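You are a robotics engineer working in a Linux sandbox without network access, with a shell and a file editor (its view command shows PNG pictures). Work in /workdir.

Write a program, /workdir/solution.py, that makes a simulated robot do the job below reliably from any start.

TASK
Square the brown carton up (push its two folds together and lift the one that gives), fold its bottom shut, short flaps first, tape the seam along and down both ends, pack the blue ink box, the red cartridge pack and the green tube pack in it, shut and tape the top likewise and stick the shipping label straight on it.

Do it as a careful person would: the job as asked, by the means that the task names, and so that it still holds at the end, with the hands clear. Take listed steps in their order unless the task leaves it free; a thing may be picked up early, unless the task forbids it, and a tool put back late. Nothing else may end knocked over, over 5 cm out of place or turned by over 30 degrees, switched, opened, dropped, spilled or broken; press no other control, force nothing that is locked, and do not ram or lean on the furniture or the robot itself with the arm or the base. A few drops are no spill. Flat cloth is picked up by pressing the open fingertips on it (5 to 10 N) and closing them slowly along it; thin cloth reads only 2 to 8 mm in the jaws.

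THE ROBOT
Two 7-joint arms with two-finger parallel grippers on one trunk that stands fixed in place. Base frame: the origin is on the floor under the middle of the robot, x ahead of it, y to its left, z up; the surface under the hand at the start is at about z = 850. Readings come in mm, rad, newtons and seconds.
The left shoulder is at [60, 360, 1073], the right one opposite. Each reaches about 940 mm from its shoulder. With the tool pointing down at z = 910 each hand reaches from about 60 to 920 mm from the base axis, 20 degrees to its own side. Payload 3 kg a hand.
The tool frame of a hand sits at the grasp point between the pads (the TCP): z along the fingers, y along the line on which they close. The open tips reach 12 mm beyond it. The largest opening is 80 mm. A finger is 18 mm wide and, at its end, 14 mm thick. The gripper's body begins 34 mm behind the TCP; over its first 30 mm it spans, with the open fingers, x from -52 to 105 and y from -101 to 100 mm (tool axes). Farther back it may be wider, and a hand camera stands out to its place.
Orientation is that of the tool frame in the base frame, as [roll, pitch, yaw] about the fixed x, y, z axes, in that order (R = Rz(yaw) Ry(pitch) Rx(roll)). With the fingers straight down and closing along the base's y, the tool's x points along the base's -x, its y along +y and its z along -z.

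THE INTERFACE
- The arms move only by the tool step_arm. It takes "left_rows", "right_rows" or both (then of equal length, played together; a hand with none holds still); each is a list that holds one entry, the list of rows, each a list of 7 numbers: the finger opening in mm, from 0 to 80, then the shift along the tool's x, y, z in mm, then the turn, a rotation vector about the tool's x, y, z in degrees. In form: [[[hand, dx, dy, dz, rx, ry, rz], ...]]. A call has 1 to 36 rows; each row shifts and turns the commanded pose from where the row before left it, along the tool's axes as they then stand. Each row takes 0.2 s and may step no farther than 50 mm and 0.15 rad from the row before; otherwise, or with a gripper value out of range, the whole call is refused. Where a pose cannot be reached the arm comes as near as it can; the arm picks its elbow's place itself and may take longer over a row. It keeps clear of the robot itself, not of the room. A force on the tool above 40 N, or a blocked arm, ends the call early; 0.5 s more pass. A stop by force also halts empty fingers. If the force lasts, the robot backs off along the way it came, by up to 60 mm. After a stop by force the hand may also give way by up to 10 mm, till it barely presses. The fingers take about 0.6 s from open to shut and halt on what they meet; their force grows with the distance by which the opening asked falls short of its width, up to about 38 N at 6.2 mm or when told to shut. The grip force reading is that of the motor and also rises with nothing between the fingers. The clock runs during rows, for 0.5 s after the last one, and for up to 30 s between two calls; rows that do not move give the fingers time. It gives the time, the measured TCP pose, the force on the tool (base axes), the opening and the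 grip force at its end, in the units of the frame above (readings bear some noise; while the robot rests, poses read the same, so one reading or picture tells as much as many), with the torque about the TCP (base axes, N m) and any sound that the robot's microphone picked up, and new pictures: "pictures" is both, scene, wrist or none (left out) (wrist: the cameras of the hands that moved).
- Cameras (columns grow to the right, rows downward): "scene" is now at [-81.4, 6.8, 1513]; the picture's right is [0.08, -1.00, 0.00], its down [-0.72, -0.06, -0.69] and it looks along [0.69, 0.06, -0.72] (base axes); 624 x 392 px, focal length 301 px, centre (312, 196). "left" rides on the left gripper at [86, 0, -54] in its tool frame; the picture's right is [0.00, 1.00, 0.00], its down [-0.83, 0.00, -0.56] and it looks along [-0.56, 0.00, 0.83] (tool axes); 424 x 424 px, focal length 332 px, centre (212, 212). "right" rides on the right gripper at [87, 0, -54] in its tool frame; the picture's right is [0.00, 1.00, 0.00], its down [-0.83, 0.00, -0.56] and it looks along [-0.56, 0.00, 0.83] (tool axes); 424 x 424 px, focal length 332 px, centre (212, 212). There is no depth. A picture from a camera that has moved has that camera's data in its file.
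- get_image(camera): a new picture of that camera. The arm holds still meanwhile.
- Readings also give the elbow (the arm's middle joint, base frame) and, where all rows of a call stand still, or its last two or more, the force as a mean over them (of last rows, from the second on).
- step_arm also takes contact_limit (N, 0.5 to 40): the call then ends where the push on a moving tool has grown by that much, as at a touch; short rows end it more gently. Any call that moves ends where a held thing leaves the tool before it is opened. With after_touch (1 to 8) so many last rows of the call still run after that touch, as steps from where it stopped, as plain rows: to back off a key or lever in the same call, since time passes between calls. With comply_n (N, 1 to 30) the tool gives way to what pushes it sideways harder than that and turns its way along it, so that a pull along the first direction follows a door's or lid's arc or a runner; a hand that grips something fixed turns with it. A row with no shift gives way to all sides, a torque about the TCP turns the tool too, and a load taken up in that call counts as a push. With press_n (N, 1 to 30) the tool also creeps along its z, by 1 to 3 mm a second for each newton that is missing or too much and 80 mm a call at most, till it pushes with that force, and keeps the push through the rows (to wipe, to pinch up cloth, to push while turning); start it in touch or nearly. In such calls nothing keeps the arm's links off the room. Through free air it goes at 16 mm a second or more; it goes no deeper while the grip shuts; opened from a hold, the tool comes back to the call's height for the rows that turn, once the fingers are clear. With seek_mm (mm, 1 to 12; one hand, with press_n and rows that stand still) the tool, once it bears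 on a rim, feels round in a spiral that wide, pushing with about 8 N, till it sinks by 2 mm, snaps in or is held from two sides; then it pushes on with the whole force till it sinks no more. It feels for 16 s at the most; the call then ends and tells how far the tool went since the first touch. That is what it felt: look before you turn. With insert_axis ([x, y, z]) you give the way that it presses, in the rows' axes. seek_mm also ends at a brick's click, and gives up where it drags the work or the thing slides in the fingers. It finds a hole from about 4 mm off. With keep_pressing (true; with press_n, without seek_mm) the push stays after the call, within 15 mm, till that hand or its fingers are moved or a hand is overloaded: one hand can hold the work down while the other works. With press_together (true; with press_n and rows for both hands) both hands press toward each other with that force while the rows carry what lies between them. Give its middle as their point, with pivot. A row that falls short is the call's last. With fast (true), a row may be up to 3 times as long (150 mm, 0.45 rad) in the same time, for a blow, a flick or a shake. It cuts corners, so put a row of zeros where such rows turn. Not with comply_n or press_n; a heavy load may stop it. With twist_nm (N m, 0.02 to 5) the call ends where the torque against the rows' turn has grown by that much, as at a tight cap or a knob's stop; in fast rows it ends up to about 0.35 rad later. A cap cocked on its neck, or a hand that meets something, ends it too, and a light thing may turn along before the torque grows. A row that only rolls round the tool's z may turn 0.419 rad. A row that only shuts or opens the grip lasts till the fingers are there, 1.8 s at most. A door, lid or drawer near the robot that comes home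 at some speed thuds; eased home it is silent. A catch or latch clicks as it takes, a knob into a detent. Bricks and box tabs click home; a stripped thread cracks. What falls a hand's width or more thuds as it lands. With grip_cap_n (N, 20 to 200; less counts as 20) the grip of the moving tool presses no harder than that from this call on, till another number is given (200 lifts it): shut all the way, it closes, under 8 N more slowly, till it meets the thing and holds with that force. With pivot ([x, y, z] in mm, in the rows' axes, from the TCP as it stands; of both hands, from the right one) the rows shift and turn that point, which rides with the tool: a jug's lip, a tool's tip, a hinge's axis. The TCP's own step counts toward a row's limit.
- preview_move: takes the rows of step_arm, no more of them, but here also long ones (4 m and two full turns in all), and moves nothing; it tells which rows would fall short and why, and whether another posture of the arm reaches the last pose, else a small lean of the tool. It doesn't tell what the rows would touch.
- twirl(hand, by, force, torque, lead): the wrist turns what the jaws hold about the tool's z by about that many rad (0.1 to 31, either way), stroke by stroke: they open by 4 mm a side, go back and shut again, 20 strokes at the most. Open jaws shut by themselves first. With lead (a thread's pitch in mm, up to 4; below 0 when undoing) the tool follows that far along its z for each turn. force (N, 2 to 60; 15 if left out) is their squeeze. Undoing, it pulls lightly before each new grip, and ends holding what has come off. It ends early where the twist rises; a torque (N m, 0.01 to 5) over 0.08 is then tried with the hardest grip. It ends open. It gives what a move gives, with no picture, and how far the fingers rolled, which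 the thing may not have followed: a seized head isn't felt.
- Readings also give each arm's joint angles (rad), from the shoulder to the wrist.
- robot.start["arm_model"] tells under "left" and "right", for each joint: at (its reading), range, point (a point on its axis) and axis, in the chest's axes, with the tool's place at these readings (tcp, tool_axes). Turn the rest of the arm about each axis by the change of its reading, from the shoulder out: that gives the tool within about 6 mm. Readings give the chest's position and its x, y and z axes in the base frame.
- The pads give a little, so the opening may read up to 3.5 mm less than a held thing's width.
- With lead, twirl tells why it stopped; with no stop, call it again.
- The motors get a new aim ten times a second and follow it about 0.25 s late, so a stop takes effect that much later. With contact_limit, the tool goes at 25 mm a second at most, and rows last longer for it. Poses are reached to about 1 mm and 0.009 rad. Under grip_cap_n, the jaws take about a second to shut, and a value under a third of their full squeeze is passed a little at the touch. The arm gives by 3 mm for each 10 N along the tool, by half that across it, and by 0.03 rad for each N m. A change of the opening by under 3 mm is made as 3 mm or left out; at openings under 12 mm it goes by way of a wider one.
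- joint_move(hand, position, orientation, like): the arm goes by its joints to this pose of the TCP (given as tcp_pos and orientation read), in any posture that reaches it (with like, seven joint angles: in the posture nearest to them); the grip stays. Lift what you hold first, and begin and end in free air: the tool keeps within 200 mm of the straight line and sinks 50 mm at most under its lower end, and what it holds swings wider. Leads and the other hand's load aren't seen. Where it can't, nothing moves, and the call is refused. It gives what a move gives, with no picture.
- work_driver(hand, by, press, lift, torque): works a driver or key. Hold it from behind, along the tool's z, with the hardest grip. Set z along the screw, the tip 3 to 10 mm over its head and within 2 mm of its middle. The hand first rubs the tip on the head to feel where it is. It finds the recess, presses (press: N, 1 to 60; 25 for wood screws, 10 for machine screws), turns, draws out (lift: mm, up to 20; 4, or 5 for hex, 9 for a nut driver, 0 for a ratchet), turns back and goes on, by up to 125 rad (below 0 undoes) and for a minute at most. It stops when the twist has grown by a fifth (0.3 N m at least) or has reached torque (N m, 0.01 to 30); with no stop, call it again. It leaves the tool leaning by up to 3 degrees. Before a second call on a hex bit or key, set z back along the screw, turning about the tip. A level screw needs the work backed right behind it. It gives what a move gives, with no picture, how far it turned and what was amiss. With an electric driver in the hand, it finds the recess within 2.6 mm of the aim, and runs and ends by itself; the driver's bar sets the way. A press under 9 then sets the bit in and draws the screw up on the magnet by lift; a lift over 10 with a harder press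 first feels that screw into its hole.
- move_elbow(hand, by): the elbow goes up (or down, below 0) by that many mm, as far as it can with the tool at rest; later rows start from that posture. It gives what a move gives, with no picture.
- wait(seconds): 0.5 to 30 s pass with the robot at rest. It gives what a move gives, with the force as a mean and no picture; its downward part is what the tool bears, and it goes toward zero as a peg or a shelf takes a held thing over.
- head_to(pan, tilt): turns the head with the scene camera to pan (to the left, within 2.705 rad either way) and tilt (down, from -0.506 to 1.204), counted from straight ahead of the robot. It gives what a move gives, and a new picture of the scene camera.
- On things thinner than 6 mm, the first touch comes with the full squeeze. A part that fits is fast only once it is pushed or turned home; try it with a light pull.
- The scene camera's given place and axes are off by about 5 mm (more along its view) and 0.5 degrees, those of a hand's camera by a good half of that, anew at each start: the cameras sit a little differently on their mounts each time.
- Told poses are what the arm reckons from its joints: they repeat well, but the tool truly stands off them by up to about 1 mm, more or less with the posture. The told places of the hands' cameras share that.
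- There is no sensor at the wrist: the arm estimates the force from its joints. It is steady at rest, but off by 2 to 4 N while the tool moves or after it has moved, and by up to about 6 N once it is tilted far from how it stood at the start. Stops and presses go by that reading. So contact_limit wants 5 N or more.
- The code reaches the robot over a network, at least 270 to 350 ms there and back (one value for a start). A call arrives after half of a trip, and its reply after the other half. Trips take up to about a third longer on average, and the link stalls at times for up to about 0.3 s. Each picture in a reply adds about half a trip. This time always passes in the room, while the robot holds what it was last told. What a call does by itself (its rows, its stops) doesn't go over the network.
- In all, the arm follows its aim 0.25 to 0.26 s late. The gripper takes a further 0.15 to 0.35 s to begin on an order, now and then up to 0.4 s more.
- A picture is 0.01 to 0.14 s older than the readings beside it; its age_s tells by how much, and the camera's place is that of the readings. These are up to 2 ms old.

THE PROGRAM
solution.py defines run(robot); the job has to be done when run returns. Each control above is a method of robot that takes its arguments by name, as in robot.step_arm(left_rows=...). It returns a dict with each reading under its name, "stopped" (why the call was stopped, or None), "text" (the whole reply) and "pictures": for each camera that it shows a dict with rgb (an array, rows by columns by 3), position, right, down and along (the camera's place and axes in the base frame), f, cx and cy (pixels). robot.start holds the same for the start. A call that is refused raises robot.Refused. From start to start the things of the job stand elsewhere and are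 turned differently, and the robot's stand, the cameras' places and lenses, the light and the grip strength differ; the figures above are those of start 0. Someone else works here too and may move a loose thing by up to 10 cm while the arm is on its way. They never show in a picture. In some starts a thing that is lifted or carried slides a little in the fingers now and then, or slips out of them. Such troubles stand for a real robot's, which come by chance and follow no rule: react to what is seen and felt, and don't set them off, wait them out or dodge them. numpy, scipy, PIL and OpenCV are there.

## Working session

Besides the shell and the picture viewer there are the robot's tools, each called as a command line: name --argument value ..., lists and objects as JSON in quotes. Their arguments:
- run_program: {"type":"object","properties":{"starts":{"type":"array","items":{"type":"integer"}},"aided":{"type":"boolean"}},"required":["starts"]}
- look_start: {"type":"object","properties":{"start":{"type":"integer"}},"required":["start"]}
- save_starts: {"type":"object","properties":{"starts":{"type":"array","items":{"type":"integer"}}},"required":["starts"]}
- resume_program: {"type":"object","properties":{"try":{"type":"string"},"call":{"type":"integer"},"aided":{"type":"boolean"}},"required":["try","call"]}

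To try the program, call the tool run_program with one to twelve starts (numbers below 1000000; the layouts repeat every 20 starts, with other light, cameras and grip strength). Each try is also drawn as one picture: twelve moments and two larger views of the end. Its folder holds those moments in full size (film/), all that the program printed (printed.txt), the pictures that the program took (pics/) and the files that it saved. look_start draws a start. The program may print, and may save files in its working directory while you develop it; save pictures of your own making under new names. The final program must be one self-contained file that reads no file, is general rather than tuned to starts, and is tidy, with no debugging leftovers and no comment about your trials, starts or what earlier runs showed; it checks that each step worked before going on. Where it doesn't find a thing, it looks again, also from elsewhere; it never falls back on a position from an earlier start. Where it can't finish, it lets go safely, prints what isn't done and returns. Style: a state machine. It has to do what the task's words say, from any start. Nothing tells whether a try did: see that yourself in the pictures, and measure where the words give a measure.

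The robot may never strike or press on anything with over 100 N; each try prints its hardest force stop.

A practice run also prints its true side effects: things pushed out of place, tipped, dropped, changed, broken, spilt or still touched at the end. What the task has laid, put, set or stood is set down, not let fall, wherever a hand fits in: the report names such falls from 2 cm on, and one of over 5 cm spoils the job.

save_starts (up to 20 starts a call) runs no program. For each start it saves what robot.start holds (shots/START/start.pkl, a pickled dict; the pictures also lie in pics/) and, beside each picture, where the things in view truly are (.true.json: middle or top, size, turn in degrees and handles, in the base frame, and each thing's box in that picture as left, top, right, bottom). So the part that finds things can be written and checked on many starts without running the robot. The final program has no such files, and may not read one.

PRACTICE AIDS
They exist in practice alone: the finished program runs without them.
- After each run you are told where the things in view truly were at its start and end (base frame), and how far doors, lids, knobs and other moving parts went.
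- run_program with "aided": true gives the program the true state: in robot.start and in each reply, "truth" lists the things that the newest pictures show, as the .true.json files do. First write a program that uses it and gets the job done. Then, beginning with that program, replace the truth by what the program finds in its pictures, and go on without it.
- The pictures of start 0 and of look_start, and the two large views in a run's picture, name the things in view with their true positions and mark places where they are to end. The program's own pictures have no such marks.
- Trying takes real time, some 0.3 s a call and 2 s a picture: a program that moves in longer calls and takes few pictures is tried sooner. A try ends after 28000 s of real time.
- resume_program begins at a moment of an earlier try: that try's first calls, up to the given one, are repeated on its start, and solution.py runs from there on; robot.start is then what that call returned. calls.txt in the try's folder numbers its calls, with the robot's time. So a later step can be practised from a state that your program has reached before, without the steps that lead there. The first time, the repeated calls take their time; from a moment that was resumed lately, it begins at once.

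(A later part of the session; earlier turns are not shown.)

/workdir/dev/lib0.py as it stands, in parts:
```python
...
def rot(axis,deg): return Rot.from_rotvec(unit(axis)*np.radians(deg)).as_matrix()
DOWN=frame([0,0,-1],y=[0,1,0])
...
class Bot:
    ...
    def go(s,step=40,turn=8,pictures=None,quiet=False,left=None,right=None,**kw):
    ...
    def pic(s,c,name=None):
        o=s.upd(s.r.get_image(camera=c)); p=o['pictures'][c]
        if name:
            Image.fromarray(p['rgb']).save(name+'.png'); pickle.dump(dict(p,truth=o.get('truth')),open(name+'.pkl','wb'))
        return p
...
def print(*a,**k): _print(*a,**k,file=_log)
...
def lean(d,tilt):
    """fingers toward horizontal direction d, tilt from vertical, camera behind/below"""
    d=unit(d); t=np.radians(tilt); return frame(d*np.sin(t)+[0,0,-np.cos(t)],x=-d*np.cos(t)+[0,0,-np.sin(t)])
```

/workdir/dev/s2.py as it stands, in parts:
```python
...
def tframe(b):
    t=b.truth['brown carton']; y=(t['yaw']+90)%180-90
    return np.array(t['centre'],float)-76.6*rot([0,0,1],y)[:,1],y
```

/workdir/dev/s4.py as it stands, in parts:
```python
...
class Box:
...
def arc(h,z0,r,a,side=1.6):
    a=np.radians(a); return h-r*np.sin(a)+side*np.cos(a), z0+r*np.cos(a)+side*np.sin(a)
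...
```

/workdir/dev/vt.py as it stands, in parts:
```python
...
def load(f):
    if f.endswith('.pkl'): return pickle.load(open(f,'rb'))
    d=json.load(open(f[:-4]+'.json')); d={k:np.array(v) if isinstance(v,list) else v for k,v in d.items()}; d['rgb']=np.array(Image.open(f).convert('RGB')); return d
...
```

```bash
cd /workdir && cat dev/lib0.py dev/s1.py
```

```text
import numpy as np, json, pickle
from scipy.spatial.transform import Rotation as Rot, Slerp
from PIL import Image
np.set_printoptions(precision=1, suppress=True, linewidth=160)
def unit(v):
    v=np.asarray(v,float); return v/np.linalg.norm(v)
def frame(z, y=None, x=None):
    z=unit(z)
    if y is not None:
        y=np.asarray(y,float); y=unit(y-z*(y@z)); x=np.cross(y,z)
    else:
        x=np.asarray(x,float); x=unit(x-z*(x@z)); y=np.cross(z,x)
    return np.column_stack([x,y,z])
def rot(axis,deg): return Rot.from_rotvec(unit(axis)*np.radians(deg)).as_matrix()
DOWN=frame([0,0,-1],y=[0,1,0])
CAM_P=np.array([86.5,0,-54.]); CAM_R=np.column_stack([[0,1,0],[-.826,0,-.5635],[-.5635,0,.826]])
def cam_pose(eye,target,right):
    a=unit(np.array(target,float)-eye); r=np.array(right,float); r=unit(r-a*(r@a)); d=np.cross(a,r)
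    R=np.column_stack([r,d,a])@CAM_R.T
    R=Rot.from_matrix(R).as_matrix()
    return np.array(eye,float)-R@CAM_P,R
class Bot:
    def __init__(s,robot):
        s.r=robot; s.last=robot.start; s.grip={h:s.last[h+'_finger_gap'] for h in('left','right')}
        for h in s.grip:
            if s.last[h+'_gripper_force']>10: s.grip[h]=0
        s.truth={}; s.upd(robot.start); s.n=0; s.cmd={h:s.pose(h) for h in s.grip}
    def upd(s,o):
        if 'left_tcp_pos' in o: s.last=o
        t=o.get('truth')
        if t:
            if isinstance(t,dict): t=t.get('things',[])
            for x in t: s.truth[x['name']]=x
        return o
    def pose(s,h):
        return np.array(s.last[h+'_tcp_pos'],float),Rot.from_euler('xyz',s.last[h+'_orientation']).as_matrix()
    def force(s,h): return np.array(s.last[h+'_force'])
    def rows(s,paths,step=40,turn=8):
        cur={h:s.cmd[h]+(s.grip[h],) for h in paths}; rows={h:[] for h in paths}
        n=max(len(p) for p in paths.values())
        for i in range(n):
            tg={}
            for h,p in paths.items():
                w=p[min(i,len(p)-1)]
                tg[h]=(cur[h][0] if w[0] is None else np.array(w[0],float),cur[h][1] if len(w)<2 or w[1] is None else w[1],cur[h][2] if len(w)<3 or w[2] is None else w[2])
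            k=1
            for h in paths:
                k=max(k,int(np.ceil(np.linalg.norm(tg[h][0]-cur[h][0])/step-1e-6)),int(np.ceil(np.degrees(Rot.from_matrix(cur[h][1].T@tg[h][1]).magnitude())/turn-1e-6)))
            for h in paths:
                p,R,_=cur[h]; rv=Rot.from_matrix(R.T@tg[h][1]).as_rotvec()/k; d=(tg[h][0]-p)/k
                for j in range(k):
                    rows[h].append([float(np.clip(tg[h][2],0,80))]+list(map(float,R.T@d))+list(map(float,np.degrees(rv))))
                    R=R@Rot.from_rotvec(rv).as_matrix()
                cur[h]=tg[h]
        return rows
    def go(s,step=40,turn=8,pictures=None,quiet=False,left=None,right=None,**kw):
        paths={h:p for h,p in(('left',left),('right',right)) if p is not None}
        rows=s.rows(paths,step,turn); n=len(next(iter(rows.values())))
        for i in range(0,n,36):
            a={h+'_rows':[r[i:i+36]] for h,r in rows.items()}
            if pictures and i+36>=n: a['pictures']=pictures
            o=s.upd(s.r.step_arm(**a,**kw))
            for h,r in rows.items():
                s.grip[h]=r[i:i+36][-1][0]; p,R=s.cmd[h]
                for w in r[i:i+36]:
                    p=p+R@w[1:4]; R=R@Rot.from_rotvec(np.radians(w[4:])).as_matrix()
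                s.cmd[h]=s.pose(h) if o['stopped'] or 'short by' in o['text'] else (p,R)
                e=np.linalg.norm(s.cmd[h][0]-s.pose(h)[0]); ea=np.degrees(Rot.from_matrix(s.cmd[h][1].T@s.pose(h)[1]).magnitude())
                if e>9 or ea>4: print('   OFF',h,round(e,1),round(ea,1),o[h+'_joint angles'])
            if 'short by' in o['text']: o['stopped']='SHORT'
            if o['stopped']: break
        if not quiet or o['stopped']:
            print('t%.0f'%o['clock'],' | '.join(f"{h[0]} {s.pose(h)[0]} F{s.force(h)} g{o[h+'_finger_gap']}" for h in paths),o['stopped'] or '')
        return o
    def jm(s,h,p,R,like=None):
        kw={} if like is None else {'like':list(map(float,like))}
        o=s.upd(s.r.joint_move(hand=h,position=list(map(float,p)),orientation=list(map(float,Rot.from_matrix(R).as_euler('xyz'))),**kw))
        s.cmd[h]=s.pose(h)
        print('jm',h,s.pose(h)[0],o[h+'_joint angles'],o['stopped'] or '')
        return o
    def pic(s,c,name=None):
        o=s.upd(s.r.get_image(camera=c)); p=o['pictures'][c]
        if name:
            Image.fromarray(p['rgb']).save(name+'.png'); pickle.dump(dict(p,truth=o.get('truth')),open(name+'.pkl','wb'))
        return p
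_log=open('log.txt','a',buffering=1); _print=print
def print(*a,**k): _print(*a,**k,file=_log)
def state(o):
    s=''
    for t in o.get('truth') or []:
        n=t['name']
        if n=='brown carton': s=f"C{[int(x) for x in t['centre']]} yaw{t.get('yaw')} tilt{t.get('tilt')} "+s
        elif 'now' in t: s+=''.join(w[0] for w in n.split()[2:])+f"={t['now']:.0f} "
    return s
def _st(s,name=None,cam='scene'):
    s.pic(cam,name); print('   ',name,state(s.lasto))
Bot.st=_st
_u=Bot.upd
def _upd(s,o):
    s.lasto=o
    for l in o['text'].split('\n'):
        if not l.startswith(('clock','left_','right_','chest','head pan','left joints allow','right joints allow','stop','taken')): print('   TEXT',l)
    return _u(s,o)
Bot.upd=_upd
def tipped(side,tilt):
    t=np.radians(tilt)
    return frame([0,-side*np.sin(t),-np.cos(t)],x=[0,side,0])
def at(pt,R,loc): return np.array(pt,float)-R@np.array(loc,float)
def lerp(a,b,k):
    a=np.array(a,float); b=np.array(b,float); return [a+(b-a)*(j+1)/k for j in range(k)]
def folds(c,a,psi,tip,yaw,gl,gr,sq,e=0,dz=0):
    Rc=rot([0,0,1],yaw)@rot([0,1,0],tip)@rot([1,0,0],psi)@np.column_stack([[0,1,0],[0,0,1],[1,0,0]])
    s=np.array([-np.cos(np.radians(a)),np.sin(np.radians(a)),0]); d=np.array([110,0,0])-75*s; d=d-sq*unit(d)
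    out=[]
    for side,g in((1,gl),(-1,gr)):
        ang=np.radians(a/2-side*g); z=side*np.array([-np.cos(ang),np.sin(ang),0])
        R=Rc@frame(z,y=[0,0,side])
        out.append((at(np.array(c)+Rc@(side*d+[0,-dz,e]),R,[-9,0,12]),R))
    return out
def cframe(b):
    T=b.truth; l=np.array(T['brown carton left wall']['centre']); r=np.array(T['brown carton right wall']['centre'])
    c=(l+r)/2; ex=l-r; ex[2]=0; ex=unit(ex)
    if ex[0]<0: ex=-ex
    return c,np.column_stack([ex,np.cross([0,0,1],ex),[0,0,1]])

def lean(d,tilt):
    """fingers toward horizontal direction d, tilt from vertical, camera behind/below"""
    d=unit(d); t=np.radians(tilt); return frame(d*np.sin(t)+[0,0,-np.cos(t)],x=-d*np.cos(t)+[0,0,-np.sin(t)])
def square(b):
    RL=tipped(1,4); RR=tipped(-1,6); loc=[-9,0,12]; x=523
    b.go(left=[([x,160,1000],RL,16),(at([x,145,868],RL,loc),)],right=[([x,-255,1000],RR,16),(at([x,-245,868],RR,loc),)],quiet=True)
    b.go(left=[(at([x,140,853],RL,loc),),(at([x,128,853],RL,loc),)],right=[(at([x,-240,858.3],RR,loc),),(at([x,-228,858.3],RR,loc),)],step=3)
    def cen(a,psi):
        return 853.5+110*np.sin(np.radians(psi))+75*np.sin(np.radians(a-psi))
    prev=np.array([550,-50,cen(2,0),2,0,0,0,87,83,7])
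    for k,n in [([550,-50,cen(10,0),10,0,0,0,91,79,7],5),([550,-50,cen(20,0),20,0,0,0,96,74,5],5),([550,-50,cen(35,12)+5,35,12,0,0,75,65,3],8),([540,-40,1015,55,27.5,0,0,20,20,2],20),
          ([530,-30,1025,70,35,45,0,20,20,2],12),([520,-20,1000,90,45,90,0,20,20,2],12),([520,-20,980,115,57.5,90,0,30,10,2],10),([520,-20,979,130,65,90,0,40,0,2],6),([520,-20,979,100,50,90,0,30,10,2],10),([520,-20,983,80,45,90,0,30,10,2],8)]:
        w=[folds(x[:3],*x[3:],dz=.5,e=-27) for x in lerp(prev,k,n)]; prev=k
        b.go(left=[x[0] for x in w],right=[x[1] for x in w],quiet=True)
    b.go(left=[(b.cmd['left'][0]+[0,20,170],)],right=[(b.cmd['right'][0]+[0,-20,170],)]); b.st('a0')
def turn(b,goal):
    c,F=cframe(b); yaw=np.degrees(np.arctan2(F[1,0],F[0,0]))
    def hands(x,y,yaw,half,z):
        F=rot([0,0,1],yaw); o=[]
        for s in(1,-1):
            R=lean(-s*F[:,1],60); o.append((at(np.array([x,y,z])+s*half*F[:,1],R,[-9,0,12]),R,80))
        return o
    def do(w,**k): w=[hands(*x) for x in w]; b.go(left=[x[0] for x in w],right=[x[1] for x in w],**k)
    do([(c[0],c[1],yaw,110,1160),(c[0],c[1],yaw,110,1005),(c[0],c[1],yaw,90,1005)]); do([(c[0],c[1],yaw,76,1005)],step=3)
    do(lerp((c[0],c[1],yaw,76,1008),(*goal,76,1008),10)+[(*goal,76,1005)]); do([(*goal,90,1005)],step=4); do([(*goal,130,1160)]); b.st('a1')
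def shut(b,zh):
    c,F=cframe(b); c[2]=zh; print(c,F[:,0]*100)
    W=lambda *p: c+F@np.array(p,float); ex,ey=F[:,0],F[:,1]
    RH=lean(-ey,0)
    def arc(h,z0,r,a): a=np.radians(a); return h-r*np.sin(a)+1.6*np.cos(a), z0+r*np.cos(a)+1.6*np.sin(a)
    def H(x,z): return (at(W(x,35,z),RH,[0,40*np.sign(RH[:,1]@ex),12]),RH,80)
    def N(x,z,t): R=lean(ex,t); return (at(W(-x,-35,z),R,[9,0,12]),R,0)
    b.go(left=[H(130,110)],right=[(W(-170,-130,130),lean(ex+ey,60),0),N(150,100,70)])
    b.go(left=[H(130,46)],right=[N(140,36,70)],step=15)
    L=[];Rr=[]
    for a in range(-10,91,8):
        L.append(H(*arc(111.6,-4,48,min(a,85)))); x,z=arc(111.6,-4,40-max(a,0)/90*14,a*1.1); Rr.append(N(x+max(0,6-a*.3),z,70))
    b.go(left=L[:7],right=Rr[:7],step=6); b.st('a2')
    b.go(left=L[7:],right=Rr[7:],step=6); b.st('a3')
    b.go(left=[H(55,6),H(40,6),H(40,-5)],step=6); b.st('a4')
    def S(y,z,t=65,x=45): R=lean(ey,t); return (at(W(x,-y,z),R,[9,0,12]),R,0)
    b.go(right=[N(120,15,70),N(160,30,70),(W(-160,-160,50),lean(ex+ey,65)),S(120,50,x=50)])
    b.go(right=[S(arc(76.6,0,48-a/5,a)[0]+max(0,8-a*.3),arc(76.6,0,48-a/5,a)[1],x=50) for a in range(-10,87,8)],step=6); b.st('a5')
    def T(y,z,t=20): R=lean(ex,t); return (at(W(-85,y,z),R,[9,25,12]),R,50)
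    b.go(left=[H(40,110)],step=15); b.st('a6')
    b.go(left=[T(100,110),T(100,50)])
    b.go(left=[T(*arc(76.6,0,51.6,a)) for a in range(-14,91,8)]+[T(25,-2)],step=6); b.st('a7')
    b.go(right=[S(70,30,x=50),S(150,100,x=50)]); b.st('a8'); b.st('a9','left')
```

```bash
cd /workdir && cat dev/s2.py dev/s3.py dev/s4.py dev/e13.py dev/e14.py
```

```text
class Gun:
    def __init__(s,b):
        s.b=b; a=np.radians(10); u=np.array([np.cos(a),np.sin(a),0]); v=np.array([-u[1],u[0],0]); O=np.array([480,-384,879.]); G=np.column_stack([u,v,[0,0,1]])
        s.R=frame([0,0,-1],y=v); s.p=O+40*u+[0,0,6]
        s.roller=s.R.T@(O+235*u-33*v-s.p); s.RG=G.T@s.R
    def pick(s):
        b=s.b
        b.go(right=[(s.p+[0,0,250],s.R,60),(s.p+[0,0,30],)]); b.go(right=[(s.p,)],step=5)
        b.go(right=[(None,None,0)]); b.go(right=[(s.p+[0,0,40],)],step=10); b.go(right=[(s.p+[0,0,330],)])
    def gp(s,p,n,F=np.eye(3)):
        Rt=F@rot([0,1,0],n)@np.column_stack([[0,0,-1],[1,0,0],[0,-1,0]])@s.RG
        return at(p,Rt,s.roller),Rt
    def setup(s,c,yaw,prev):
        s.c=np.array(c,float); s.F=rot([0,0,1],yaw); s.prev=prev; s.W=lambda *p: s.c+s.F@np.array(p,float)
    def mv(s,x,z,n,name=None,step=5,cam='left'):
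        b=s.b; k=max(1,int(abs(n-s.prev[2])/4))
        b.go(right=[s.gp(s.W(w[0],0,w[1]),w[2],s.F) for w in lerp(s.prev,[x,z,n],k)],step=step,quiet=True); s.prev=[x,z,n]
        p,R=b.pose('right'); print('roller',(x,z,n),s.F.T@(p+R@s.roller-s.c),'F',b.force('right'),'L',b.force('left'))
        if name: b.st(name,cam)
def tframe(b):
    t=b.truth['brown carton']; y=(t['yaw']+90)%180-90
    return np.array(t['centre'],float)-76.6*rot([0,0,1],y)[:,1],y
def clamp(c,yaw,th,t,half):
    F=rot([0,0,1],yaw)@rot([0,1,0],th); o=[]
    for s in(1,-1):
        R=F@lean([0,-s,0],t); e=9*np.sign(90-t)
        o.append((at(np.array(c)+F@[0,s*half,e],R,[-e,0,12]),R,80))
    return o
def flip(b,c,yaw,goal):
    prev=[None]
    def do(k,n=1,**kw):
        w=[clamp(x[:3],*x[3:]) for x in (lerp(prev[0],k,n) if prev[0] else [k])]; prev[0]=k
        b.go(left=[x[0] for x in w],right=[x[1] for x in w],**kw); print('    q',b.last['left_joint angles'],b.last['right_joint angles'])
    x,y=c[:2]; z=943
    do([x,y,1080,yaw,0,45,105]); do([x,y,z,yaw,0,45,88],step=25); do([x,y,z,yaw,0,45,74],step=3)
    do([x,y,1060,yaw,0,60,74],10)
    X,Y,YAW=goal
    do([X,Y,1060,YAW,60,90,74],12);do([X,Y,1060,YAW,120,90,74],10); b.st('f0'); do([X,Y,1060,YAW,180,112,74],12); b.st('f1')
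    do([X,Y,950,YAW,180,112,74],6); do([X,Y,940,YAW,180,112,74],4); do([X,Y,940,YAW,180,112,90],4); do([X,Y,1090,YAW,180,112,120]); b.st('f2')
EZ=np.array([0,0,1.]); STILL=[(None,)]*2
class Box:
    def __init__(s,c,yaw,z):
        s.c=np.array([c[0],c[1],z],float); s.yaw=yaw; s.F=rot(EZ,yaw)
    def __call__(s,p,R,loc=(0,0,0),g=None):
        R=s.F@R; return (at(s.c+s.F@np.array(p,float),R,loc),R,g)
def arc(h,z0,r,a,side=1.6):
    a=np.radians(a); return h-r*np.sin(a)+side*np.cos(a), z0+r*np.cos(a)+side*np.sin(a)
def home(b,h,p=None):
    b.jm(h,p or [450,250 if h=='left' else -300,1180],DOWN,like=[0,0,0,2,0,1.3,0])
def spread(b,B):
    def P(s,y,z): return B([0,s*y,z],lean([0,-s,0],15),[9,0,12],80)
    def do(w,**k): b.go(left=[P(1,*x) for x in w],right=[P(-1,*x) for x in w],**k)
    do([(90,130),(62,100)]); do([(62,60)],step=10); do([arc(76.6,0,60,-a,-1.6) for a in range(0,73,6)],step=7); do([(115,50),(115,130)],step=20)
def pack(b,B,name,rho,x,z):
    t=b.truth[name]; c=np.array(t['centre']); c[2]=850+t['size'][2]-2; w=t['size'][1]
    az=np.degrees(np.arctan2(c[1]-360,c[0]-60))+135; yaw=az+(t['yaw']-az+90)%180-90; u=rot(EZ,yaw)[:,0]
    R=lean(-u,-23); p=c+11*u
    b.go(left=[(p+[0,0,220],R,w+22),(p+[0,0,40],)],quiet=True); b.go(left=[(p,),(None,),(None,None,0),(None,)],step=10)
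    R=rot([0,1,0],-rho)@lean([0,-1,0],-23)
    b.go(left=[(p+[0,0,230],),B([x,13,150],R)],quiet=True); b.go(left=[B([x,13,z+15-957.6],R)],step=12,quiet=True); b.go(left=[B([x,13,z-957.6],R)]+STILL,step=4); print(b.last['left_joint angles'])
    b.go(left=[(None,None,w+8)]+STILL,quiet=True); b.go(left=[B([x,13,150],R)],step=15,quiet=True); b.st('p'+name[0],'left')
    print({k[:4]:(t['centre'],t['yaw'],t['tilt']) for k,t in b.truth.items() if k==name})
def shut(b,B,out=0):
    def H(x,z,t=0): return B([x,40,z],rot([0,1,0],-t)@lean([0,-1,0],0),[0,40,12],80)
    def N(x,z): return B([-x,-40,z],rot([0,1,0],-30)@lean([0,1,0],0),[0,-50,12],80)
    b.go(left=[H(128,120,12)],right=[N(132,130)],quiet=True)
    b.go(left=[H(128,58,12)],right=[N(132,42)],step=15,quiet=True)
    A=range(0,103,6)
    b.go(left=[H(*arc(111.6,-4,62+a/25,a*.88),12*(1-a/102)) for a in A],right=[N(*arc(111.6,-4,46,min(a*1.05,92),6)) for a in A],step=7); b.st('a4')
    def S(y,z): return B([45,-y,z],lean([0,1,0],55),[9,0,12],80)
    a0=-out-14
    b.go(right=[N(72,15),N(130,60),N(130,130),B([-60,-190,130],lean([0,1,0],30)),S(arc(76.6,0,80,a0)[0]+5,80),S(arc(76.6,0,80,a0)[0]+5,arc(76.6,0,50,a0)[1])],quiet=True)
    b.go(right=[S(*arc(76.6,0,50,a)) for a in list(range(a0,90,7))+[90]]+[S(26.6,-2)],step=7); b.st('a5')
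    def T(y,z): return B([-85,y,z],lean([1,0,0],20),[9,25,12],50)
    y0,z0=arc(76.6,0,76,a0)
    b.go(left=[H(45,120)],step=20,quiet=True); b.go(left=[T(y0,120),T(y0,z0-22)],quiet=True)
    b.go(left=[T(arc(76.6,0,76,a)[0],arc(76.6,0,76,a)[1]-24) for a in range(a0,0,7)]+[T(*arc(76.6,0,51.6,a)) for a in range(0,91,6)]+[T(25,-2)],step=7)
    b.go(right=[S(26.6,15),S(70,40),S(150,100)],step=20,quiet=True); b.st('a9','left')

def tape(b,B):
    g=Gun(b); g.p[2]+=8; g.roller[2]+=8; g.pick()
    g.setup(B.c+[0,0,1.6],B.yaw,[145,60,5]); mv=g.mv
    b.go(right=[g.gp(g.W(100,-170,90),0,g.F)])
    mv(140,60,5,None,30); mv(138,-55,5,None,20); mv(117,-55,5); mv(117,0,5); mv(110,9,5); mv(10,10,5)
    def T(z,y=25,x=-85): return B([x,y,z],lean([1,0,0],20),[9,25,12],50)
    def K(y,z): return B([-10,y,z],lean([0,-1,0],55),[9,0,12],80)
    b.go(left=[T(20),T(50,40,-100),T(60,150,-100),K(100,50),K(58,15)],step=25,quiet=True); b.go(left=[K(58,-2)],step=3)
    mv(-40,10,-20); mv(-105,10,-45);mv(-118,8,-48); mv(-122,0,-48);mv(-119,-10,-48); mv(-119,-55,-48); mv(-119,-55,-42); mv(-119,-55,-38); mv(-145,-55,-38); mv(-150,60,-15,step=25)
    b.go(left=[K(58,20),K(150,120)],right=[([420,-250,1250],),(g.p+[0,0,330],g.R),(g.p+[0,0,25],)],quiet=True)
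    b.go(right=[(g.p,),(None,),(None,None,60)],step=5); b.go(right=[(g.p+[0,0,250],)],quiet=True)
def run(robot):
    b=Bot(robot); still=[(None,)]*3
    def LR(be): be=np.radians(be); return frame([np.cos(be),0,-np.sin(be)],x=[0,1,0])
    R=LR(40)
    b.go(left=[([500,250,1200],)],right=[([500,-300,1200],)])
    b.jm('right',[490,-490,1030],R,like=[.4,.1,-.6,2.6,2.3,.5,-.7])
    def rep(n): b.pic('right',n); b.pic('scene','s'+n); t=b.truth['shipping label']; print('   ',t['centre'],t['yaw'],t['tilt'],t['foot_top_z'],b.truth['label feeder']['centre'],b.last['right_joint angles'])
    b.upd(robot.head_to(pan=-.55,tilt=.6))
    b.go(right=[([490,-490,935],R,40)]); rep('l0')
    b.go(right=[([518,-490,927],R,30)],step=5); rep('l1')
    b.go(right=[([524,-490,927],R,15),([526,-490,927],R,0)]+still,step=5); rep('l2')
    b.go(right=[([516,-490,935],)],step=3); rep('l3')
    b.go(right=[([490,-490,970],)],step=5); rep('l4')
    b.go(right=[([490,-490,1060],)],step=10); rep('l5')
def run(robot):
    b=Bot(robot); b.st(); B=Box(*tframe(b),957.6)
    b.go(right=[cam_pose(np.array([690,-90,1090.]),[868,-70,935],[0,1,0])]+STILL); b.pic('right','leaf'); b.go(right=[([450,-300,1180],DOWN)])
    shut(b,B,35); B=Box(*tframe(b),957.6); tape(b,B); b.st('t')
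```

```bash
cd /workdir && cat dev/kin.py dev/vt.py dev/mk.sh dev/lg.sh dev/mm.sh dev/mont.py; cat runs/025_start3/log.txt | head -60; cat shots/3/pics/*scene*.true.json | head -c 5000
```

```text
import numpy as np, pickle
from scipy.spatial.transform import Rotation as Rot
M=pickle.load(open('/workdir/shots/3/start.pkl','rb'))['arm_model']; CH=np.array([0,0,1073.])
def rod(a,t):
    K=np.array([[0,-a[2],a[1]],[a[2],0,-a[0]],[-a[1],a[0],0]]); return np.eye(3)+np.sin(t)*K+(1-np.cos(t))*K@K
def fk(h,q):
    m=M[h]; R=np.eye(3); t=np.zeros(3); P=[];A=[]
    for i in range(7):
        a=np.array(m['axis'][i]); a=a/np.linalg.norm(a); p=np.array(m['point'][i])
        P.append(R@p+t+CH); A.append(R@a)
        Q=rod(a,q[i]-m['at'][i]); t=t+R@(p-Q@p); R=R@Q
    return R@m['tcp']+t+CH,R@np.array(m['tool_axes']).T,np.array(P),np.array(A)
def ik(h,p,R,q,it=40,ns=0.0):
    rg=np.array(M[h]['range']); q=np.array(q,float)
    for k in range(it):
        tp,tR,P,A=fk(h,q); e=np.r_[(p-tp)/300,Rot.from_matrix(R@tR.T).as_rotvec()]
        if np.linalg.norm(e)<1e-4: break
        J=np.r_[np.cross(A,tp-P).T/300,A.T]
        w=np.clip(np.minimum(q-rg[:,0],rg[:,1]-q)/.4,.05,1)
        d=w*(J.T@np.linalg.solve((J*w)@J.T+1e-3*np.eye(6),e)); d*=min(1,.3/np.abs(d).max())
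        q=np.clip(q+d,rg[:,0],rg[:,1])
    return q,np.linalg.norm(e)
def best(h,p,R,n=25,seed=0):
    rg=np.array(M[h]['range']); r=np.random.default_rng(seed); out=[]
    for i in range(n):
        q0=np.array([r.uniform(-1,1),r.uniform(-.8,.5),r.uniform(-1,1),2,r.uniform(-2.6,2.6),r.uniform(.3,1.8),r.uniform(-3.2,1.6)])
        q,e=ik(h,np.array(p,float),R,q0,60)
        if e<1e-3:
            P=fk(h,q)[2]; m=np.minimum(q-rg[:,0],rg[:,1]-q).min()
            if P[3][2]>1200: out.append((round(m,2),q,P[3]))
    return sorted(out,key=lambda x:-x[0])
import numpy as np, cv2, pickle, json
from PIL import Image
def load(f):
    if f.endswith('.pkl'): return pickle.load(open(f,'rb'))
    d=json.load(open(f[:-4]+'.json')); d={k:np.array(v) if isinstance(v,list) else v for k,v in d.items()}; d['rgb']=np.array(Image.open(f).convert('RGB')); return d
def proj(p,P):
    d=np.asarray(P,float)-p['position']; z=d@p['along']
    return np.stack([p['cx']+p['f']*(d@p['right'])/z,p['cy']+p['f']*(d@p['down'])/z],-1)
def ray(p,u,v): return p['along']+p['right']*(u-p['cx'])/p['f']+p['down']*(v-p['cy'])/p['f']
def rect(p,o,ex,ey,xr,yr,s=4,grid=10):
    xs=np.arange(xr[0],xr[1],1/s); ys=np.arange(yr[1],yr[0],-1/s)
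    P=np.array(o,float)+xs[None,:,None]*np.array(ex)+ys[:,None,None]*np.array(ey)
    uv=(proj(p,P)-0.5).astype(np.float32)
    im=cv2.remap(p['rgb'],uv[...,0],uv[...,1],cv2.INTER_CUBIC)
    im=(255*(im/255.)**0.7).astype(np.uint8)
    ov=im.copy()
    for x in range(int(np.ceil(xr[0]/grid))*grid,xr[1],grid):
        cv2.line(ov,(int((x-xr[0])*s),0),(int((x-xr[0])*s),9999),(0,255,255) if x%(5*grid)==0 else (255,255,255),1)
    for y in range(int(np.ceil(yr[0]/grid))*grid,yr[1],grid):
        cv2.line(ov,(0,int((yr[1]-y)*s)),(9999,int((yr[1]-y)*s)),(0,255,255) if y%(5*grid)==0 else (255,255,255),1)
    im=cv2.addWeighted(im,.75,ov,.25,0)
    for x in range(int(np.ceil(xr[0]/grid/2))*grid*2,xr[1],grid*2): cv2.putText(im,str(x),(int((x-xr[0])*s)+1,10),0,.33,(255,255,0))
    for y in range(int(np.ceil(yr[0]/grid/2))*grid*2,yr[1],grid*2): cv2.putText(im,str(y),(0,int((yr[1]-y)*s)-1),0,.33,(255,255,0))
    return im
def show(ims,cols=None):
    cols=cols or len(ims); h=max(i.shape[0] for i in ims); w=max(i.shape[1] for i in ims)
    o=np.zeros((h*((len(ims)+cols-1)//cols),w*cols,3),np.uint8)
    for k,i in enumerate(ims):
        if i.ndim==2: i=np.dstack([i]*3)
        o[h*(k//cols):h*(k//cols)+i.shape[0],w*(k%cols):w*(k%cols)+i.shape[1]]=i
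    Image.fromarray(o).save('/tmp/m.png'); print(o.shape)
#!/bin/bash
cd /workdir; cat "$@" > solution.py; python3 -m py_compile solution.py
#!/bin/bash
cd /workdir/runs; cd $(ls -t | head -1); pwd
sed 's/ [a-z]*f=-\?0\b//g; s/ bw=[0-9]*//; s/None//' log.txt | sed 's/  */ /g; s/\[ /[/g'
#!/bin/bash
# mm.sh cols scale crop names...
cd /workdir/runs; cd $(ls -t | head -1); c=$1; s=$2; cr=$3; shift 3
a=""; for n in "$@"; do for f in $(ls -v $n*.png); do if [ "$cr" = "-" ]; then a="$a $f"; else a="$a $f:$cr"; fi; done; done
../../dev/mont.py $c $s $a
#!/usr/bin/env python3
import sys
from PIL import Image, ImageDraw
a=sys.argv[1:]; cols=int(a[0]); sc=float(a[1]); fs=a[2:]
ims=[]
for f in fs:
    crop=None
    if ':' in f: f,c=f.split(':'); crop=tuple(map(int,c.split(',')))
    i=Image.open(f).convert('RGB')
    if crop: i=i.crop(crop)
    i=i.resize((int(i.width*sc),int(i.height*sc)),Image.LANCZOS); ImageDraw.Draw(i).text((3,3),f.split('/')[-1],fill=(255,255,0)); ims.append(i)
w=max(i.width for i in ims); h=max(i.height for i in ims)
o=Image.new('RGB',(w*cols,h*((len(ims)+cols-1)//cols)))
for k,i in enumerate(ims): o.paste(i,(w*(k%cols),h*(k//cols)))
o.save('/tmp/m.png'); print(o.size)
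    None C[534, 55, 905] yaw0.0 tilt90 ftf=-34 btf=-34 ltf=0 bw=90 lw=90 rtf=1 rw=90 
t352 r [ 785.8  -80.7 1060.7] F[ 0.2  1.  -2.7] g79.8 
t356 r [ 449.5 -299.9 1180.1] F[ 0.9  0.3 -1.2] g79.8 
t366 l [544.2  21.5 969. ] F[10.4  6.8  0.8] g78.3 | r [417.5 -61.1 950.1] F[-8.  -1.5  7.6] g79.8 
    a4 C[525, 63, 905] yaw5.0 tilt90 ltf=82 lw=90 rtf=89 ftf=-34 rw=90 btf=-34 
   TEXT right hand out of reach, approached as far as the arm can: row 4 (row 4: the arm would meet the other arm; short by 9.0 mm and 0.0 rad)
t368 r [ 354.2  -61.8 1029.7] F[ 0.2  1.1 -4.3] g79.8 SHORT
t382 r [ 581.7  -70.5 1017.1] F[ 2.   0.  -3.8] g79.8 stopped in row 15 (right hand): the force on the tool passed its limit at 52 N (the readings are from after the stop); the commanded pose is now the measured one
    a5 C[515, 64, 905] yaw10.0 tilt90 btf=-28 rtf=86 ftf=-32 ltf=48 rw=90 bw=90 lw=90 
t396 l [ 456.3  -19.5 1000.6] F[-0.2  2.2  3.7] g50.1 stopped in row 31 (left hand): the force on the tool passed its limit at 47 N (the readings are from after the stop); the commanded pose is now the measured one
t397 r [ 586.1  -70.7 1015.3] F[ 3.2 -1.8 -0.6] g79.8 stopped in row 3 (right hand): the force on the tool passed its limit at 45 N (the readings are from after the stop); the commanded pose is now the measured one
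    a9 C[476, -14, 905] yaw32.0 tilt90 ftf=-24 rtf=51 btf=-23 ltf=44 rw=90 bw=90 lw=90 
t402 r [ 515.9 -376.   921.2] F[-0.2 -0.5 -2. ] g60.0 
t404 r [ 516.5 -375.7  891.6] F[ 0.3 -0.9  1.5] g60.0 
t406 r [ 516.7 -375.8  891.2] F[-0.6 -0.1 -2. ] g21.9 
t408 r [ 516.7 -376.   931.2] F[ 0.5  0.2 -5.5] g21.9 
t410 r [ 520.7 -377.6 1220.3] F[-0.4 -0.8 -6.2] g21.9 
   TEXT right hand out of reach, approached as far as the arm can: row 10 (row 10: the arm is stretched; short by 20.0 mm and 0.122 rad)
t414 r [ 654.2 -240.1 1232.6] F[ 1.6  0.2 -5.8] g21.9 SHORT
roller (140, 60, 5) [138.2  -7.   60.4] F [ 7.  -4.1 -4.3] L [-1.8  3.7  4.3]
roller (138, -55, 5) [138.2  -5.6 -53.5] F [ 6.9 -4.9 -1.5] L [-2.3  2.6  5.1]
roller (117, -55, 5) [123.8  -4.3 -55.1] F [10.6  1.7 -4.8] L [-5.1  0.9  6.2]
roller (117, 0, 5) [118.9   0.2   0.3] F [ 4.3 -0.3 -5.8] L [-1.1  2.1  4.5]
roller (110, 9, 5) [113.6  -4.3   8.5] F [ 6.5 -0.5 -7.1] L [-1.8  1.5  4.1]
roller (10, 10, 5) [ 19.  -11.5   7.8] F [13.7 -2.9 -6.2] L [-6.5  2.7  9.2]
t440 l [475.9 -29.4 974.1] F[-0.6  2.7  8.1] g79.8 
roller (-40, 10, -20) [-39.5  -0.   10.4] F [ 2.3  1.2 -3.2] L [ 0.5 -0.2  5.4]
roller (-105, 10, -45) [-105.7    0.5    8.6] F [ 3.5  0.5 -6.2] L [0.3 0.8 4.9]
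roller (-118, 8, -48) [-118.1   -0.2    7.4] F [ 3.5 -0.8 -5.1] L [0.7 0.3 4.5]
roller (-122, 0, -48) [-121.7    1.8   -0.3] F [ 1.9  0.8 -4.5] L [0.2 0.4 4.9]
roller (-119, -10, -48) [-118.6    3.4   -9.3] F [ 2.   0.8 -4. ] L [-0.3 -0.5  5.2]
   TEXT the right wrist leant on something, up to 7 N
roller (-119, -55, -48) [-111.9   -3.4  -49.4] F [7.7 4.2 1.5] L [-1.1 -2.7  4.5]
   TEXT the right wrist leant on something, up to 15 N
roller (-119, -55, -42) [-118.9   -0.7  -55. ] F [ 0.7 -0.1 -4. ] L [-0.7 -1.8  3.2]
roller (-119, -55, -38) [-118.9   -0.2  -54.1] F [ 2.8 -0.5 -6.2] L [-1.2 -1.8  3.4]
roller (-145, -55, -38) [-138.4   -0.1  -49.4] F [10.   5.4  5.8] L [-0.5 -3.   2.8]
roller (-150, 60, -15) [-149.     1.6   60.6] F [ 3.4 -1.2 -6.2] L [-0.5 -1.3  2.8]
t479 r [ 518.9 -376.6  893.8] F[ 0.2  1.4 -1.9] g60.0 
    t C[376, -138, 905] yaw35.0 tilt90 btf=-18 ftf=-55 rtf=41 ltf=37 bw=90 rw=90 rbf=90 lw=90 lbf=90 
{"time_s": 0.0, "things": [{"name": "brown carton", "centre": [550.0, 25.0, 852.0], "size": [220.0, 106.0, 4.0], "yaw": -90.0, "tilt": 0, "foot_top_z": [850.0, 853.0]}, {"name": "blue ink box", "centre": [702.0, 375.0, 872.0], "size": [128.0, 44.0, 44.0], "yaw": -84.0, "tilt": 0, "foot_top_z": [850.0, 894.0], "box": [149, 175, 195, 198]}, {"name": "brown carton inside", "top": [503.0, 25.0, 928.0], "size": [208.0, 138.0], "yaw": -90.0}, {"name": "red cartridge pack", "centre": [567.0, 374.0, 867.0], "size": [95.0, 55.0, 34.0], "yaw": -171.0, "tilt": 0, "foot_top_z": [850.0, 884.0], "box": [149, 201, 175, 234]}, {"name": "green tube pack", "centre": [716.0, 210.0, 863.0], "size": [105.0, 52.0, 26.0], "yaw": -143.0, "tilt": 0, "foot_top_z": [850.0, 876.0], "box": [210, 169, 240, 196]}, {"name": "shipping label", "centre": [575.0, -490.0, 925.0], "size": [76.0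, 114.0, 0.0], "yaw": -90.0, "tilt": 0, "foot_top_z": [924.0, 926.0], "box": [427, 169, 467, 194]}, {"name": "brown carton back top flap", "centre": [641.0, -125.0, 861.0], "handles": [[671.0, -125.0, 861.0]], "moves": "turns", "axis": [0.0, 1.0, 0.0], "pivot": [603.0, -125.0, 861.0], "now": 0.0, "shut_open": [90.0, 0.0], "box": [292, 181, 360, 200]}, {"name": "brown carton back wall", "centre": [550.0, -125.0, 861.0], "moves": "turns", "axis": [-1.0, 0.0, 0.0], "pivot": [550.0, -235.0, 859.0], "now": 178.0, "shut_open": [90.0, 0.0], "box": [293, 195, 369, 226]}, {"name": "red tape gun", "centre": [569.0, -351.0, 879.0], "size": [307.0, 125.0, 58.0], "yaw": 10.0, "tilt": 0, "foot_top_z": [850.0, 908.0], "handles": [[480.0, -384.0, 879.0]], "box": [374, 159, 436, 235]}, {"name": "brown carton back bottom flap", "centre": [459.0, -125.0, 861.0], "handles": [[429.0, -160.0, 861.0]], "moves": "turns", "axis": [0.0, -1.0, 0.0], "pivot": [497.0, -125.0, 861.0], "now": 0.0, "shut_open": [90.0, 0.0], "box": [296, 220, 374, 247]}, {"name": "brown carton front top flap", "centre": [641.0, 25.0, 852.0], "handles": [[671.0, 25.0, 852.0]], "moves": "turns", "axis": [0.0, -1.0, 0.0], "pivot": [603.0, 25.0, 852.0], "now": 0.0, "shut_open": [90.0, 0.0]}, {"name": "brown carton left top flap", "centre": [637.0, 60.0, 858.0], "handles": [[667.0, 60.0, 858.0]], "moves": "turns", "axis": [0.0, 1.0, -0.03], "pivot": [599.0, 60.0, 858.0], "now": 0.0, "shut_open": [90.0, 0.0], "box": [246, 186, 292, 206]}, {"name": "carton leaflet", "centre": [919.0, -20.0, 983.0], "size": [420.0, 193.0, 265.0], "yaw": -90.0, "tilt": 0, "foot_top_z": [850.0, 1115.0], "box": [224, 75, 346, 166]}, {"name": "brown carton left wall", "centre": [550.0, 60.0, 858.0], "moves": "turns", "axis": [-1.0, 0.0, 0.0], "pivot":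 [550.0, -15.0, 859.0], "now": 2.0, "shut_open": [90.0, 0.0], "box": [243, 201, 294, 231]}, {"name": "brown carton front bottom flap", "centre": [459.0, 25.0, 852.0], "handles": [[429.0, 61.0, 852.0]], "moves": "turns", "axis": [0.0, 1.0, 0.0], "pivot": [497.0, 25.0, 852.0], "now": 0.0, "shut_open": [90.0, 0.0], "box": [242, 228, 321, 254]}, {"name": "label feeder", "centre": [601.0, -490.0, 887.0], "size": [120.0, 118.0, 75.0], "yaw": -90.0, "tilt": 0, "foot_top_z": [850.0, 925.0], "box": [413, 164, 468, 205]}]}
```

View /workdir/runs/025_start3/leaf.png

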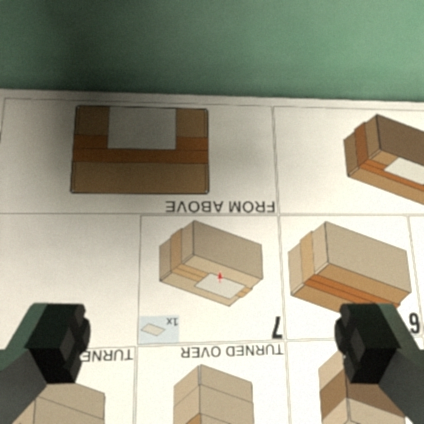

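View /workdir/start0/pics/000_scene.png

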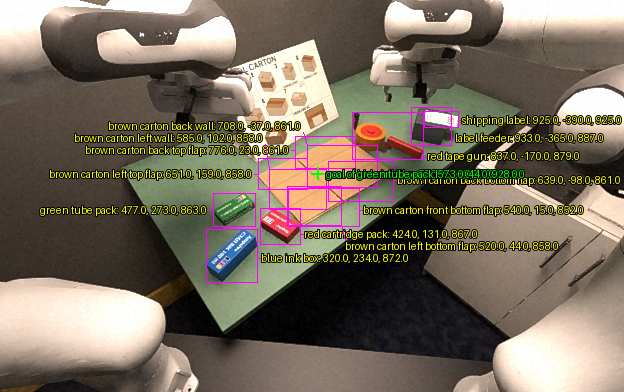

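```bash
cd /workdir && ls runs/025_start3 runs/025_start3/pics | head -40; sed -n 150,166p runs/025_start3/calls.txt | cut -c1-400; cat dev/packchk.py; python3 -c "
import pickle
M=pickle.load(open('/workdir/shots/3/start.pkl','rb'));print(M.keys());print(M['arm_model'])"; find / -iname "*panda*" -o -iname "*franka*" -o -iname "*fr3*" 2>/dev/null | grep -v ^/proc | head
```

```text
runs/025_start3:
a4.pkl
a4.png
a5.pkl
a5.png
a9.pkl
a9.png
calls.txt
film
film.png
leaf.pkl
leaf.png
log.txt
pics
printed.txt
solution.py
t.pkl
t.png

runs/025_start3/pics:
201_scene.json
201_scene.png
202_scene.json
202_scene.png
204_right.json
204_right.png
209_scene.json
209_scene.png
213_scene.json
213_scene.png
218_left.json
218_left.png
250_scene.json
250_scene.png
150 341.2 s step_arm
151 344.6 s step_arm
152 344.9 s get_image
153 347.5 s step_arm
154 347.8 s get_image
155 348.3 s get_image
156 351.9 s step_arm
157 352.3 s get_image
158 355.5 s step_arm
159 358.9 s step_arm
160 360.9 s step_arm
161 365.8 s step_arm
162 366.1 s get_image
163 368.0 s step_arm
164 378.4 s step_arm
165 382.2 s step_arm
166 382.6 s get_image
import sys,os; sys.path.insert(0,'/workdir/dev'); os.chdir('/tmp')
from kin import *
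exec(open('/workdir/dev/lib0.py').read()); print=_print
def seg(a,b,n=8): return list(np.linspace(a,b,n))
def parts(g):
    P={}
    P['fing']=[(x,s*y,b) for x in(-9,9) for s in(-1,1) for y,b in((g/2+14,-12),(g/2+27,30))]
    P['body']=[p for x in(-20,20) for s in(-1,1) for p in seg((x*.85,s*95,34),(x,s*102,42),3)+seg((x,s*102,42),(x,s*98,108))]
    P['box']=[p for y in(-17,17) for p in seg((-52,y,43),(-52,y,80))]
    P['cam']=[p for y in(-13,13) for a,c in(((72,66),(96,50)),((96,50),(107,66)),((107,66),(84,82)),((28,86),(75,68))) for p in seg((a[0],y,a[1]),(c[0],y,c[1]))]
    P['wrist']=[(44*np.cos(a),44*np.sin(a),b) for a in np.arange(0,6.28,.3) for b in range(110,250,10)]+[(x,88,b) for x in(-31,31) for b in(110,130)]
    return {k:np.array(v)*[1,1,-1] for k,v in P.items()}
SP=np.random.default_rng(0).normal(size=(300,3)); SP/=np.linalg.norm(SP,axis=1)[:,None]
def check(tcp,R,g,c=np.array([530,-20,0])):
    W={k:tcp+v@R.T for k,v in parts(g).items()}
    q,e=ik('left',tcp+c,R,[.6,.2,0,2,0,1.3,-.6]); _,_,P,A=fk('left',q)
    W['l6']=np.vstack([P[5]-c+t*A[5]+55*SP for t in(0,)])
    o=[]
    for nm,d,h,zh in(('L',[0,1,0],75,957.6),('R',[0,-1,0],75,957.6),('far',[1,0,0],110,953.6),('near',[-1,0,0],110,953.6)):
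        wall=(99,'');fl=(0,'')
        for k,w in W.items():
            u=w@d-h; z=w[:,2]-zh; t=np.abs(w@np.cross(d,[0,0,1]))<185-h
            m=t&(z<0)
            if m.any(): wall=min(wall,(-u[m].max(),k))
            m=t&(z>=0)&(np.hypot(u,z)<78)
            if m.any(): fl=max(fl,(np.degrees(np.arctan2(u[m],z[m])).max(),k))
        o.append(f"{nm} {wall[0]:3.0f}{wall[1]:5s}{fl[0]:3.0f}°{fl[1]:5s}")
    return ' | '.join(o)+f" low {W['body'][:,2].min():.0f} e{e:.2f}"
def PR(tau,rho): return rot([0,1,0],-rho)@rot([1,0,0],tau)@lean([0,-1,0],0)
if __name__=='__main__':
  for tau in(10,15,20,25):
    for rho,x,z in((25,29,905),(20,23,903),(-10,-12,892),(-10,-12,899),(-10,-12,918)):
        R=PR(tau,rho); y=-70+52*np.cos(np.radians(tau))+80*np.sin(np.radians(tau))
        print(tau,f'{rho:3d} {x:3d} {y:3.0f}',z,check(np.array([x,y,z]),R,60))
dict_keys(['stopped', 'text', 'clock', 'left_tcp_pos', 'left_orientation', 'left_force', 'left_wrist_torque', 'left_finger_gap', 'left_gripper_force', 'left_joint angles', 'left_elbow', 'right_tcp_pos', 'right_orientation', 'right_force', 'right_wrist_torque', 'right_finger_gap', 'right_gripper_force', 'right_joint angles', 'right_elbow', 'chest position', 'chest axes', 'head pan, tilt', 'pictures', 'arm_model'])
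{'left': {'at': [-0.00105, -0.27088, -0.0075, 2.13419, -0.0014, 1.27845, -0.00646], 'range': [[-2.86234, 2.86234], [-1.72788, 1.72788], [-2.86234, 2.86234], [0.10472, 3.03687], [-2.86234, 2.86234], [-0.57596, 3.12414], [-3.64774, 2.07694]], 'point': [[60.0, 360.0, 0.0], [60.0, 360.0, 0.0], [-24.6, 359.9, 304.5], [54.9, 360.6, 326.6], [446.4, 363.8, 294.8], [446.4, 363.8, 294.8], [534.4, 364.4, 187.8]], 'axis': [[0.0, 0.0, -1.0], [-0.0011, 1.0, 0.0], [0.2676, 0.0003, -0.9635], [-0.0083, 1.0, -0.002], [-0.9575, -0.0073, 0.2883], [-0.0079, 1.0, -0.0007], [0.0, 0.0007, 1.0]], 'slides': [False, False, False, False, False, False, False], 'tcp': [534.4, 364.3, 87.8], 'tool_axes': [[-1.0, -0.0015, 0.0], [-0.0015, 1.0, -0.0007], [0.0, -0.0007, -1.0]]}, 'right': {'at': [0.22323, 0.12392, 0.0843, 1.65597, -0.01257, 1.36223, 0.3077], 'range': [[-2.86234, 2.86234], [-1.72788, 1.72788], [-2.86234, 2.86234], [0.10472, 3.03687], [-2.86234, 2.86234], [-0.57596, 3.12414], [-3.64774, 2.07694]], 'point': [[60.0, -360.0, 0.0], [60.0, -360.0, 0.0], [98.1, -351.3, 313.6], [176.1, -326.5, 303.4], [550.5, -207.9, 304.5], [550.5, -207.9, 304.5], [634.4, -181.3, 197.5]], 'axis': [[0.0, 0.0, 1.0], [-0.2214, 0.9752, 0.0], [0.1206, 0.0274, 0.9923], [-0.3021, 0.9532, 0.0104], [0.9319, 0.2976, -0.2072], [-0.3045, 0.9525, -0.0018], [0.0004, -0.0018, -1.0]], 'slides': [False, False, False, False, False, False, False], 'tcp': [634.4, -181.4, 97.5], 'tool_axes': [[-1.0, -0.0018, -0.0004], [-0.0018, 1.0, -0.0018], [0.0004, -0.0018, -1.0]]}}
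```

```bash
cd /workdir && python3 - <<'E'
s=open('dev/lib0.py').read()
s=s.replace("def go(s,step=40,turn=8,pictures=None,quiet=False,","def go(s,step=40,turn=8,pictures=None,quiet=False,ok=False,")
s=s.replace("""o['stopped'] or '')
        return o
    def jm""","""o['stopped'] or '')
        if o['stopped']:
            print('   Q',o['left_joint angles'],o['right_joint angles'])
            if not ok: s.st('stop'); raise RuntimeError('stopped')
        return o
    def jm""")
open('dev/lib0.py','w').write(s)
E
cat > dev/e15.py <<'E'
def shut(b,B,out=0):
    def H(x,z,t=0): return B([x,40,z],rot([0,1,0],-t)@lean([0,-1,0],0),[0,40,12],80)
    def N(x,z,y=-40): return B([-x,y,z],rot([0,1,0],-30)@lean([0,1,0],0),[0,-54,12],80)
    q=lambda: print('   Q',b.last['left_joint angles'],b.last['right_joint angles'])
    b.go(left=[H(128,120,12)],right=[N(132,130)],quiet=True); q()
    b.go(left=[H(128,58,12)],right=[N(138,54)],step=15,quiet=True); q()
    A=range(0,103,6)
    b.go(left=[H(*arc(111.6,-4,62+a/25,a*.88),12*(1-a/102)) for a in A],right=[N(*arc(111.6,-4,58,min(a*1.05,92),8)) for a in A],step=7); b.st('a4'); q()
    b.pic('left','l4'); b.pic('right','r4')
    b.go(right=[N(72,15),N(130,60),N(130,130)],ok=True); b.st('a5')
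def run(robot):
    b=Bot(robot); b.st(); B=Box(*tframe(b),957.6)
    print('   Q',b.last['left_joint angles'],b.last['right_joint angles'])
    b.go(right=[([450,-300,1180],DOWN)])
    shut(b,B,35)
E
dev/mk.sh dev/lib0.py dev/s2.py dev/s4.py dev/e15.py
```

```text
(no output)
```

run_program --starts '[]'

```text
refused: 1 to 12 whole numbers below 1000000
```

resume_program --try "023_start3" --call 154 --aided true

```text
start 3: the program ran to its end; ended at 366 s after 10 calls; force stops 0; side effects: ord carton left top is still touched; ord carton right top is still touched; picture: runs/026_start3/film.png
truly, at the start (base frame, mm): brown carton middle [550.0, 25.0, 852.0], turned -90.0 degrees; blue ink box middle [702.0, 375.0, 872.0], turned -84.0 degrees; brown carton inside top [503.0, 25.0, 928.0], turned -90.0 degrees; red cartridge pack middle [567.0, 374.0, 867.0], turned -171.0 degrees; green tube pack middle [716.0, 210.0, 863.0], turned -143.0 degrees; shipping label middle [575.0, -490.0, 925.0], turned -90.0 degrees; brown carton back top flap middle [641.0, -125.0, 861.0], turned to 0.0 degrees (shut 90.0, open 0.0); brown carton back wall middle [550.0, -125.0, 861.0], turned to 178.0 degrees (shut 90.0, open 0.0); red tape gun middle [569.0, -351.0, 879.0], turned 10.0 degrees; brown carton back bottom flap middle [459.0, -125.0, 861.0], turned to 0.0 degrees (shut 90.0, open 0.0); brown carton front top flap middle [641.0, 25.0, 852.0], turned to 0.0 degrees (shut 90.0, open 0.0); brown carton left top flap middle [637.0, 60.0, 858.0], turned to 0.0 degrees (shut 90.0, open 0.0); carton leaflet middle [919.0, -20.0, 983.0], turned -90.0 degrees; brown carton left wall middle [550.0, 60.0, 858.0], turned to 2.0 degrees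 (shut 90.0, open 0.0); brown carton front bottom flap middle [459.0, 25.0, 852.0], turned to 0.0 degrees (shut 90.0, open 0.0); label feeder middle [601.0, -490.0, 887.0], turned -90.0 degrees
truly, at the end (base frame, mm): brown carton middle [532.0, 55.0, 905.0], turned 1.0 degrees; blue ink box middle [601.0, -18.0, 879.0], turned -89.0 degrees; red cartridge pack middle [522.0, -21.0, 872.0], turned 91.0 degrees; green tube pack middle [522.0, -16.0, 902.0], turned -89.0 degrees; shipping label middle [575.0, -490.0, 925.0], turned -90.0 degrees; brown carton front top flap middle [532.0, 77.0, 990.0], turned to -34.1 degrees (shut 90.0, open 0.0); brown carton right top flap middle [607.0, -20.0, 954.0], turned to 89.5 degrees (shut 90.0, open 0.0); brown carton left top flap middle [460.0, -23.0, 954.0], turned to 89.5 degrees (shut 90.0, open 0.0); brown carton right wall middle [645.0, -20.0, 905.0], turned to 90.0 degrees (shut 90.0, open 0.0); brown carton back wall middle [535.0, -98.0, 905.0], turned to 90.0 degrees (shut 90.0, open 0.0); brown carton right bottom flap middle [607.0, -20.0, 855.0], turned to 89.7 degrees (shut 90.0, open 0.0); brown carton back top flap middle [535.0, -120.0, 990.0], turned to -34.5 degrees (shut 90.0, open 0.0); brown carton back bottom flap middle [534.0, -60.0, 852.0], turned to 90.0 degrees (shut 90.0, open 0.0); brown carton left wall middle [422.0, -23.0, 905.0], turned to 90.0 degrees (shut 90.0, open 0.0); brown carton left bottom flap middle [460.0, -23.0, 855.0], turned to 89.7 degrees (shut 90.0, open 0.0); carton leaflet middle [919.0, -20.0, 983.0], turned -90.0 degrees
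truly, parts that move: brown carton back top flap turns from 90 (shut) to 0 (open) degrees: 0 at the start, -34.5 to 0 on the way, -34.5 at the end; brown carton back wall turns from 90 (shut) to 0 (open) degrees: 178 at the start, 89.9 to 178 on the way, 90 at the end; brown carton back bottom flap turns from 90 (shut) to 0 (open) degrees: 0 at the start, 0 to 90 on the way, 90 at the end; brown carton front top flap turns from 90 (shut) to 0 (open) degrees: 0 at the start, -34.1 to 0 on the way, -34.1 at the end; brown carton left top flap turns from 90 (shut) to 0 (open) degrees: 0 at the start, 0 to 90.9 on the way, 89.5 at the end; brown carton left wall turns from 90 (shut) to 0 (open) degrees: 2 at the start, 2 to 90.1 on the way, 90 at the end; brown carton front bottom flap turns from 90 (shut) to 0 (open) degrees: 0 at the start, 0 to 0 on the way, 0 at the end; brown carton right top flap turns from 90 (shut) to 0 (open) degrees: 1 at the start, 1 to 89.9 on the way, 89.5 at the end
```

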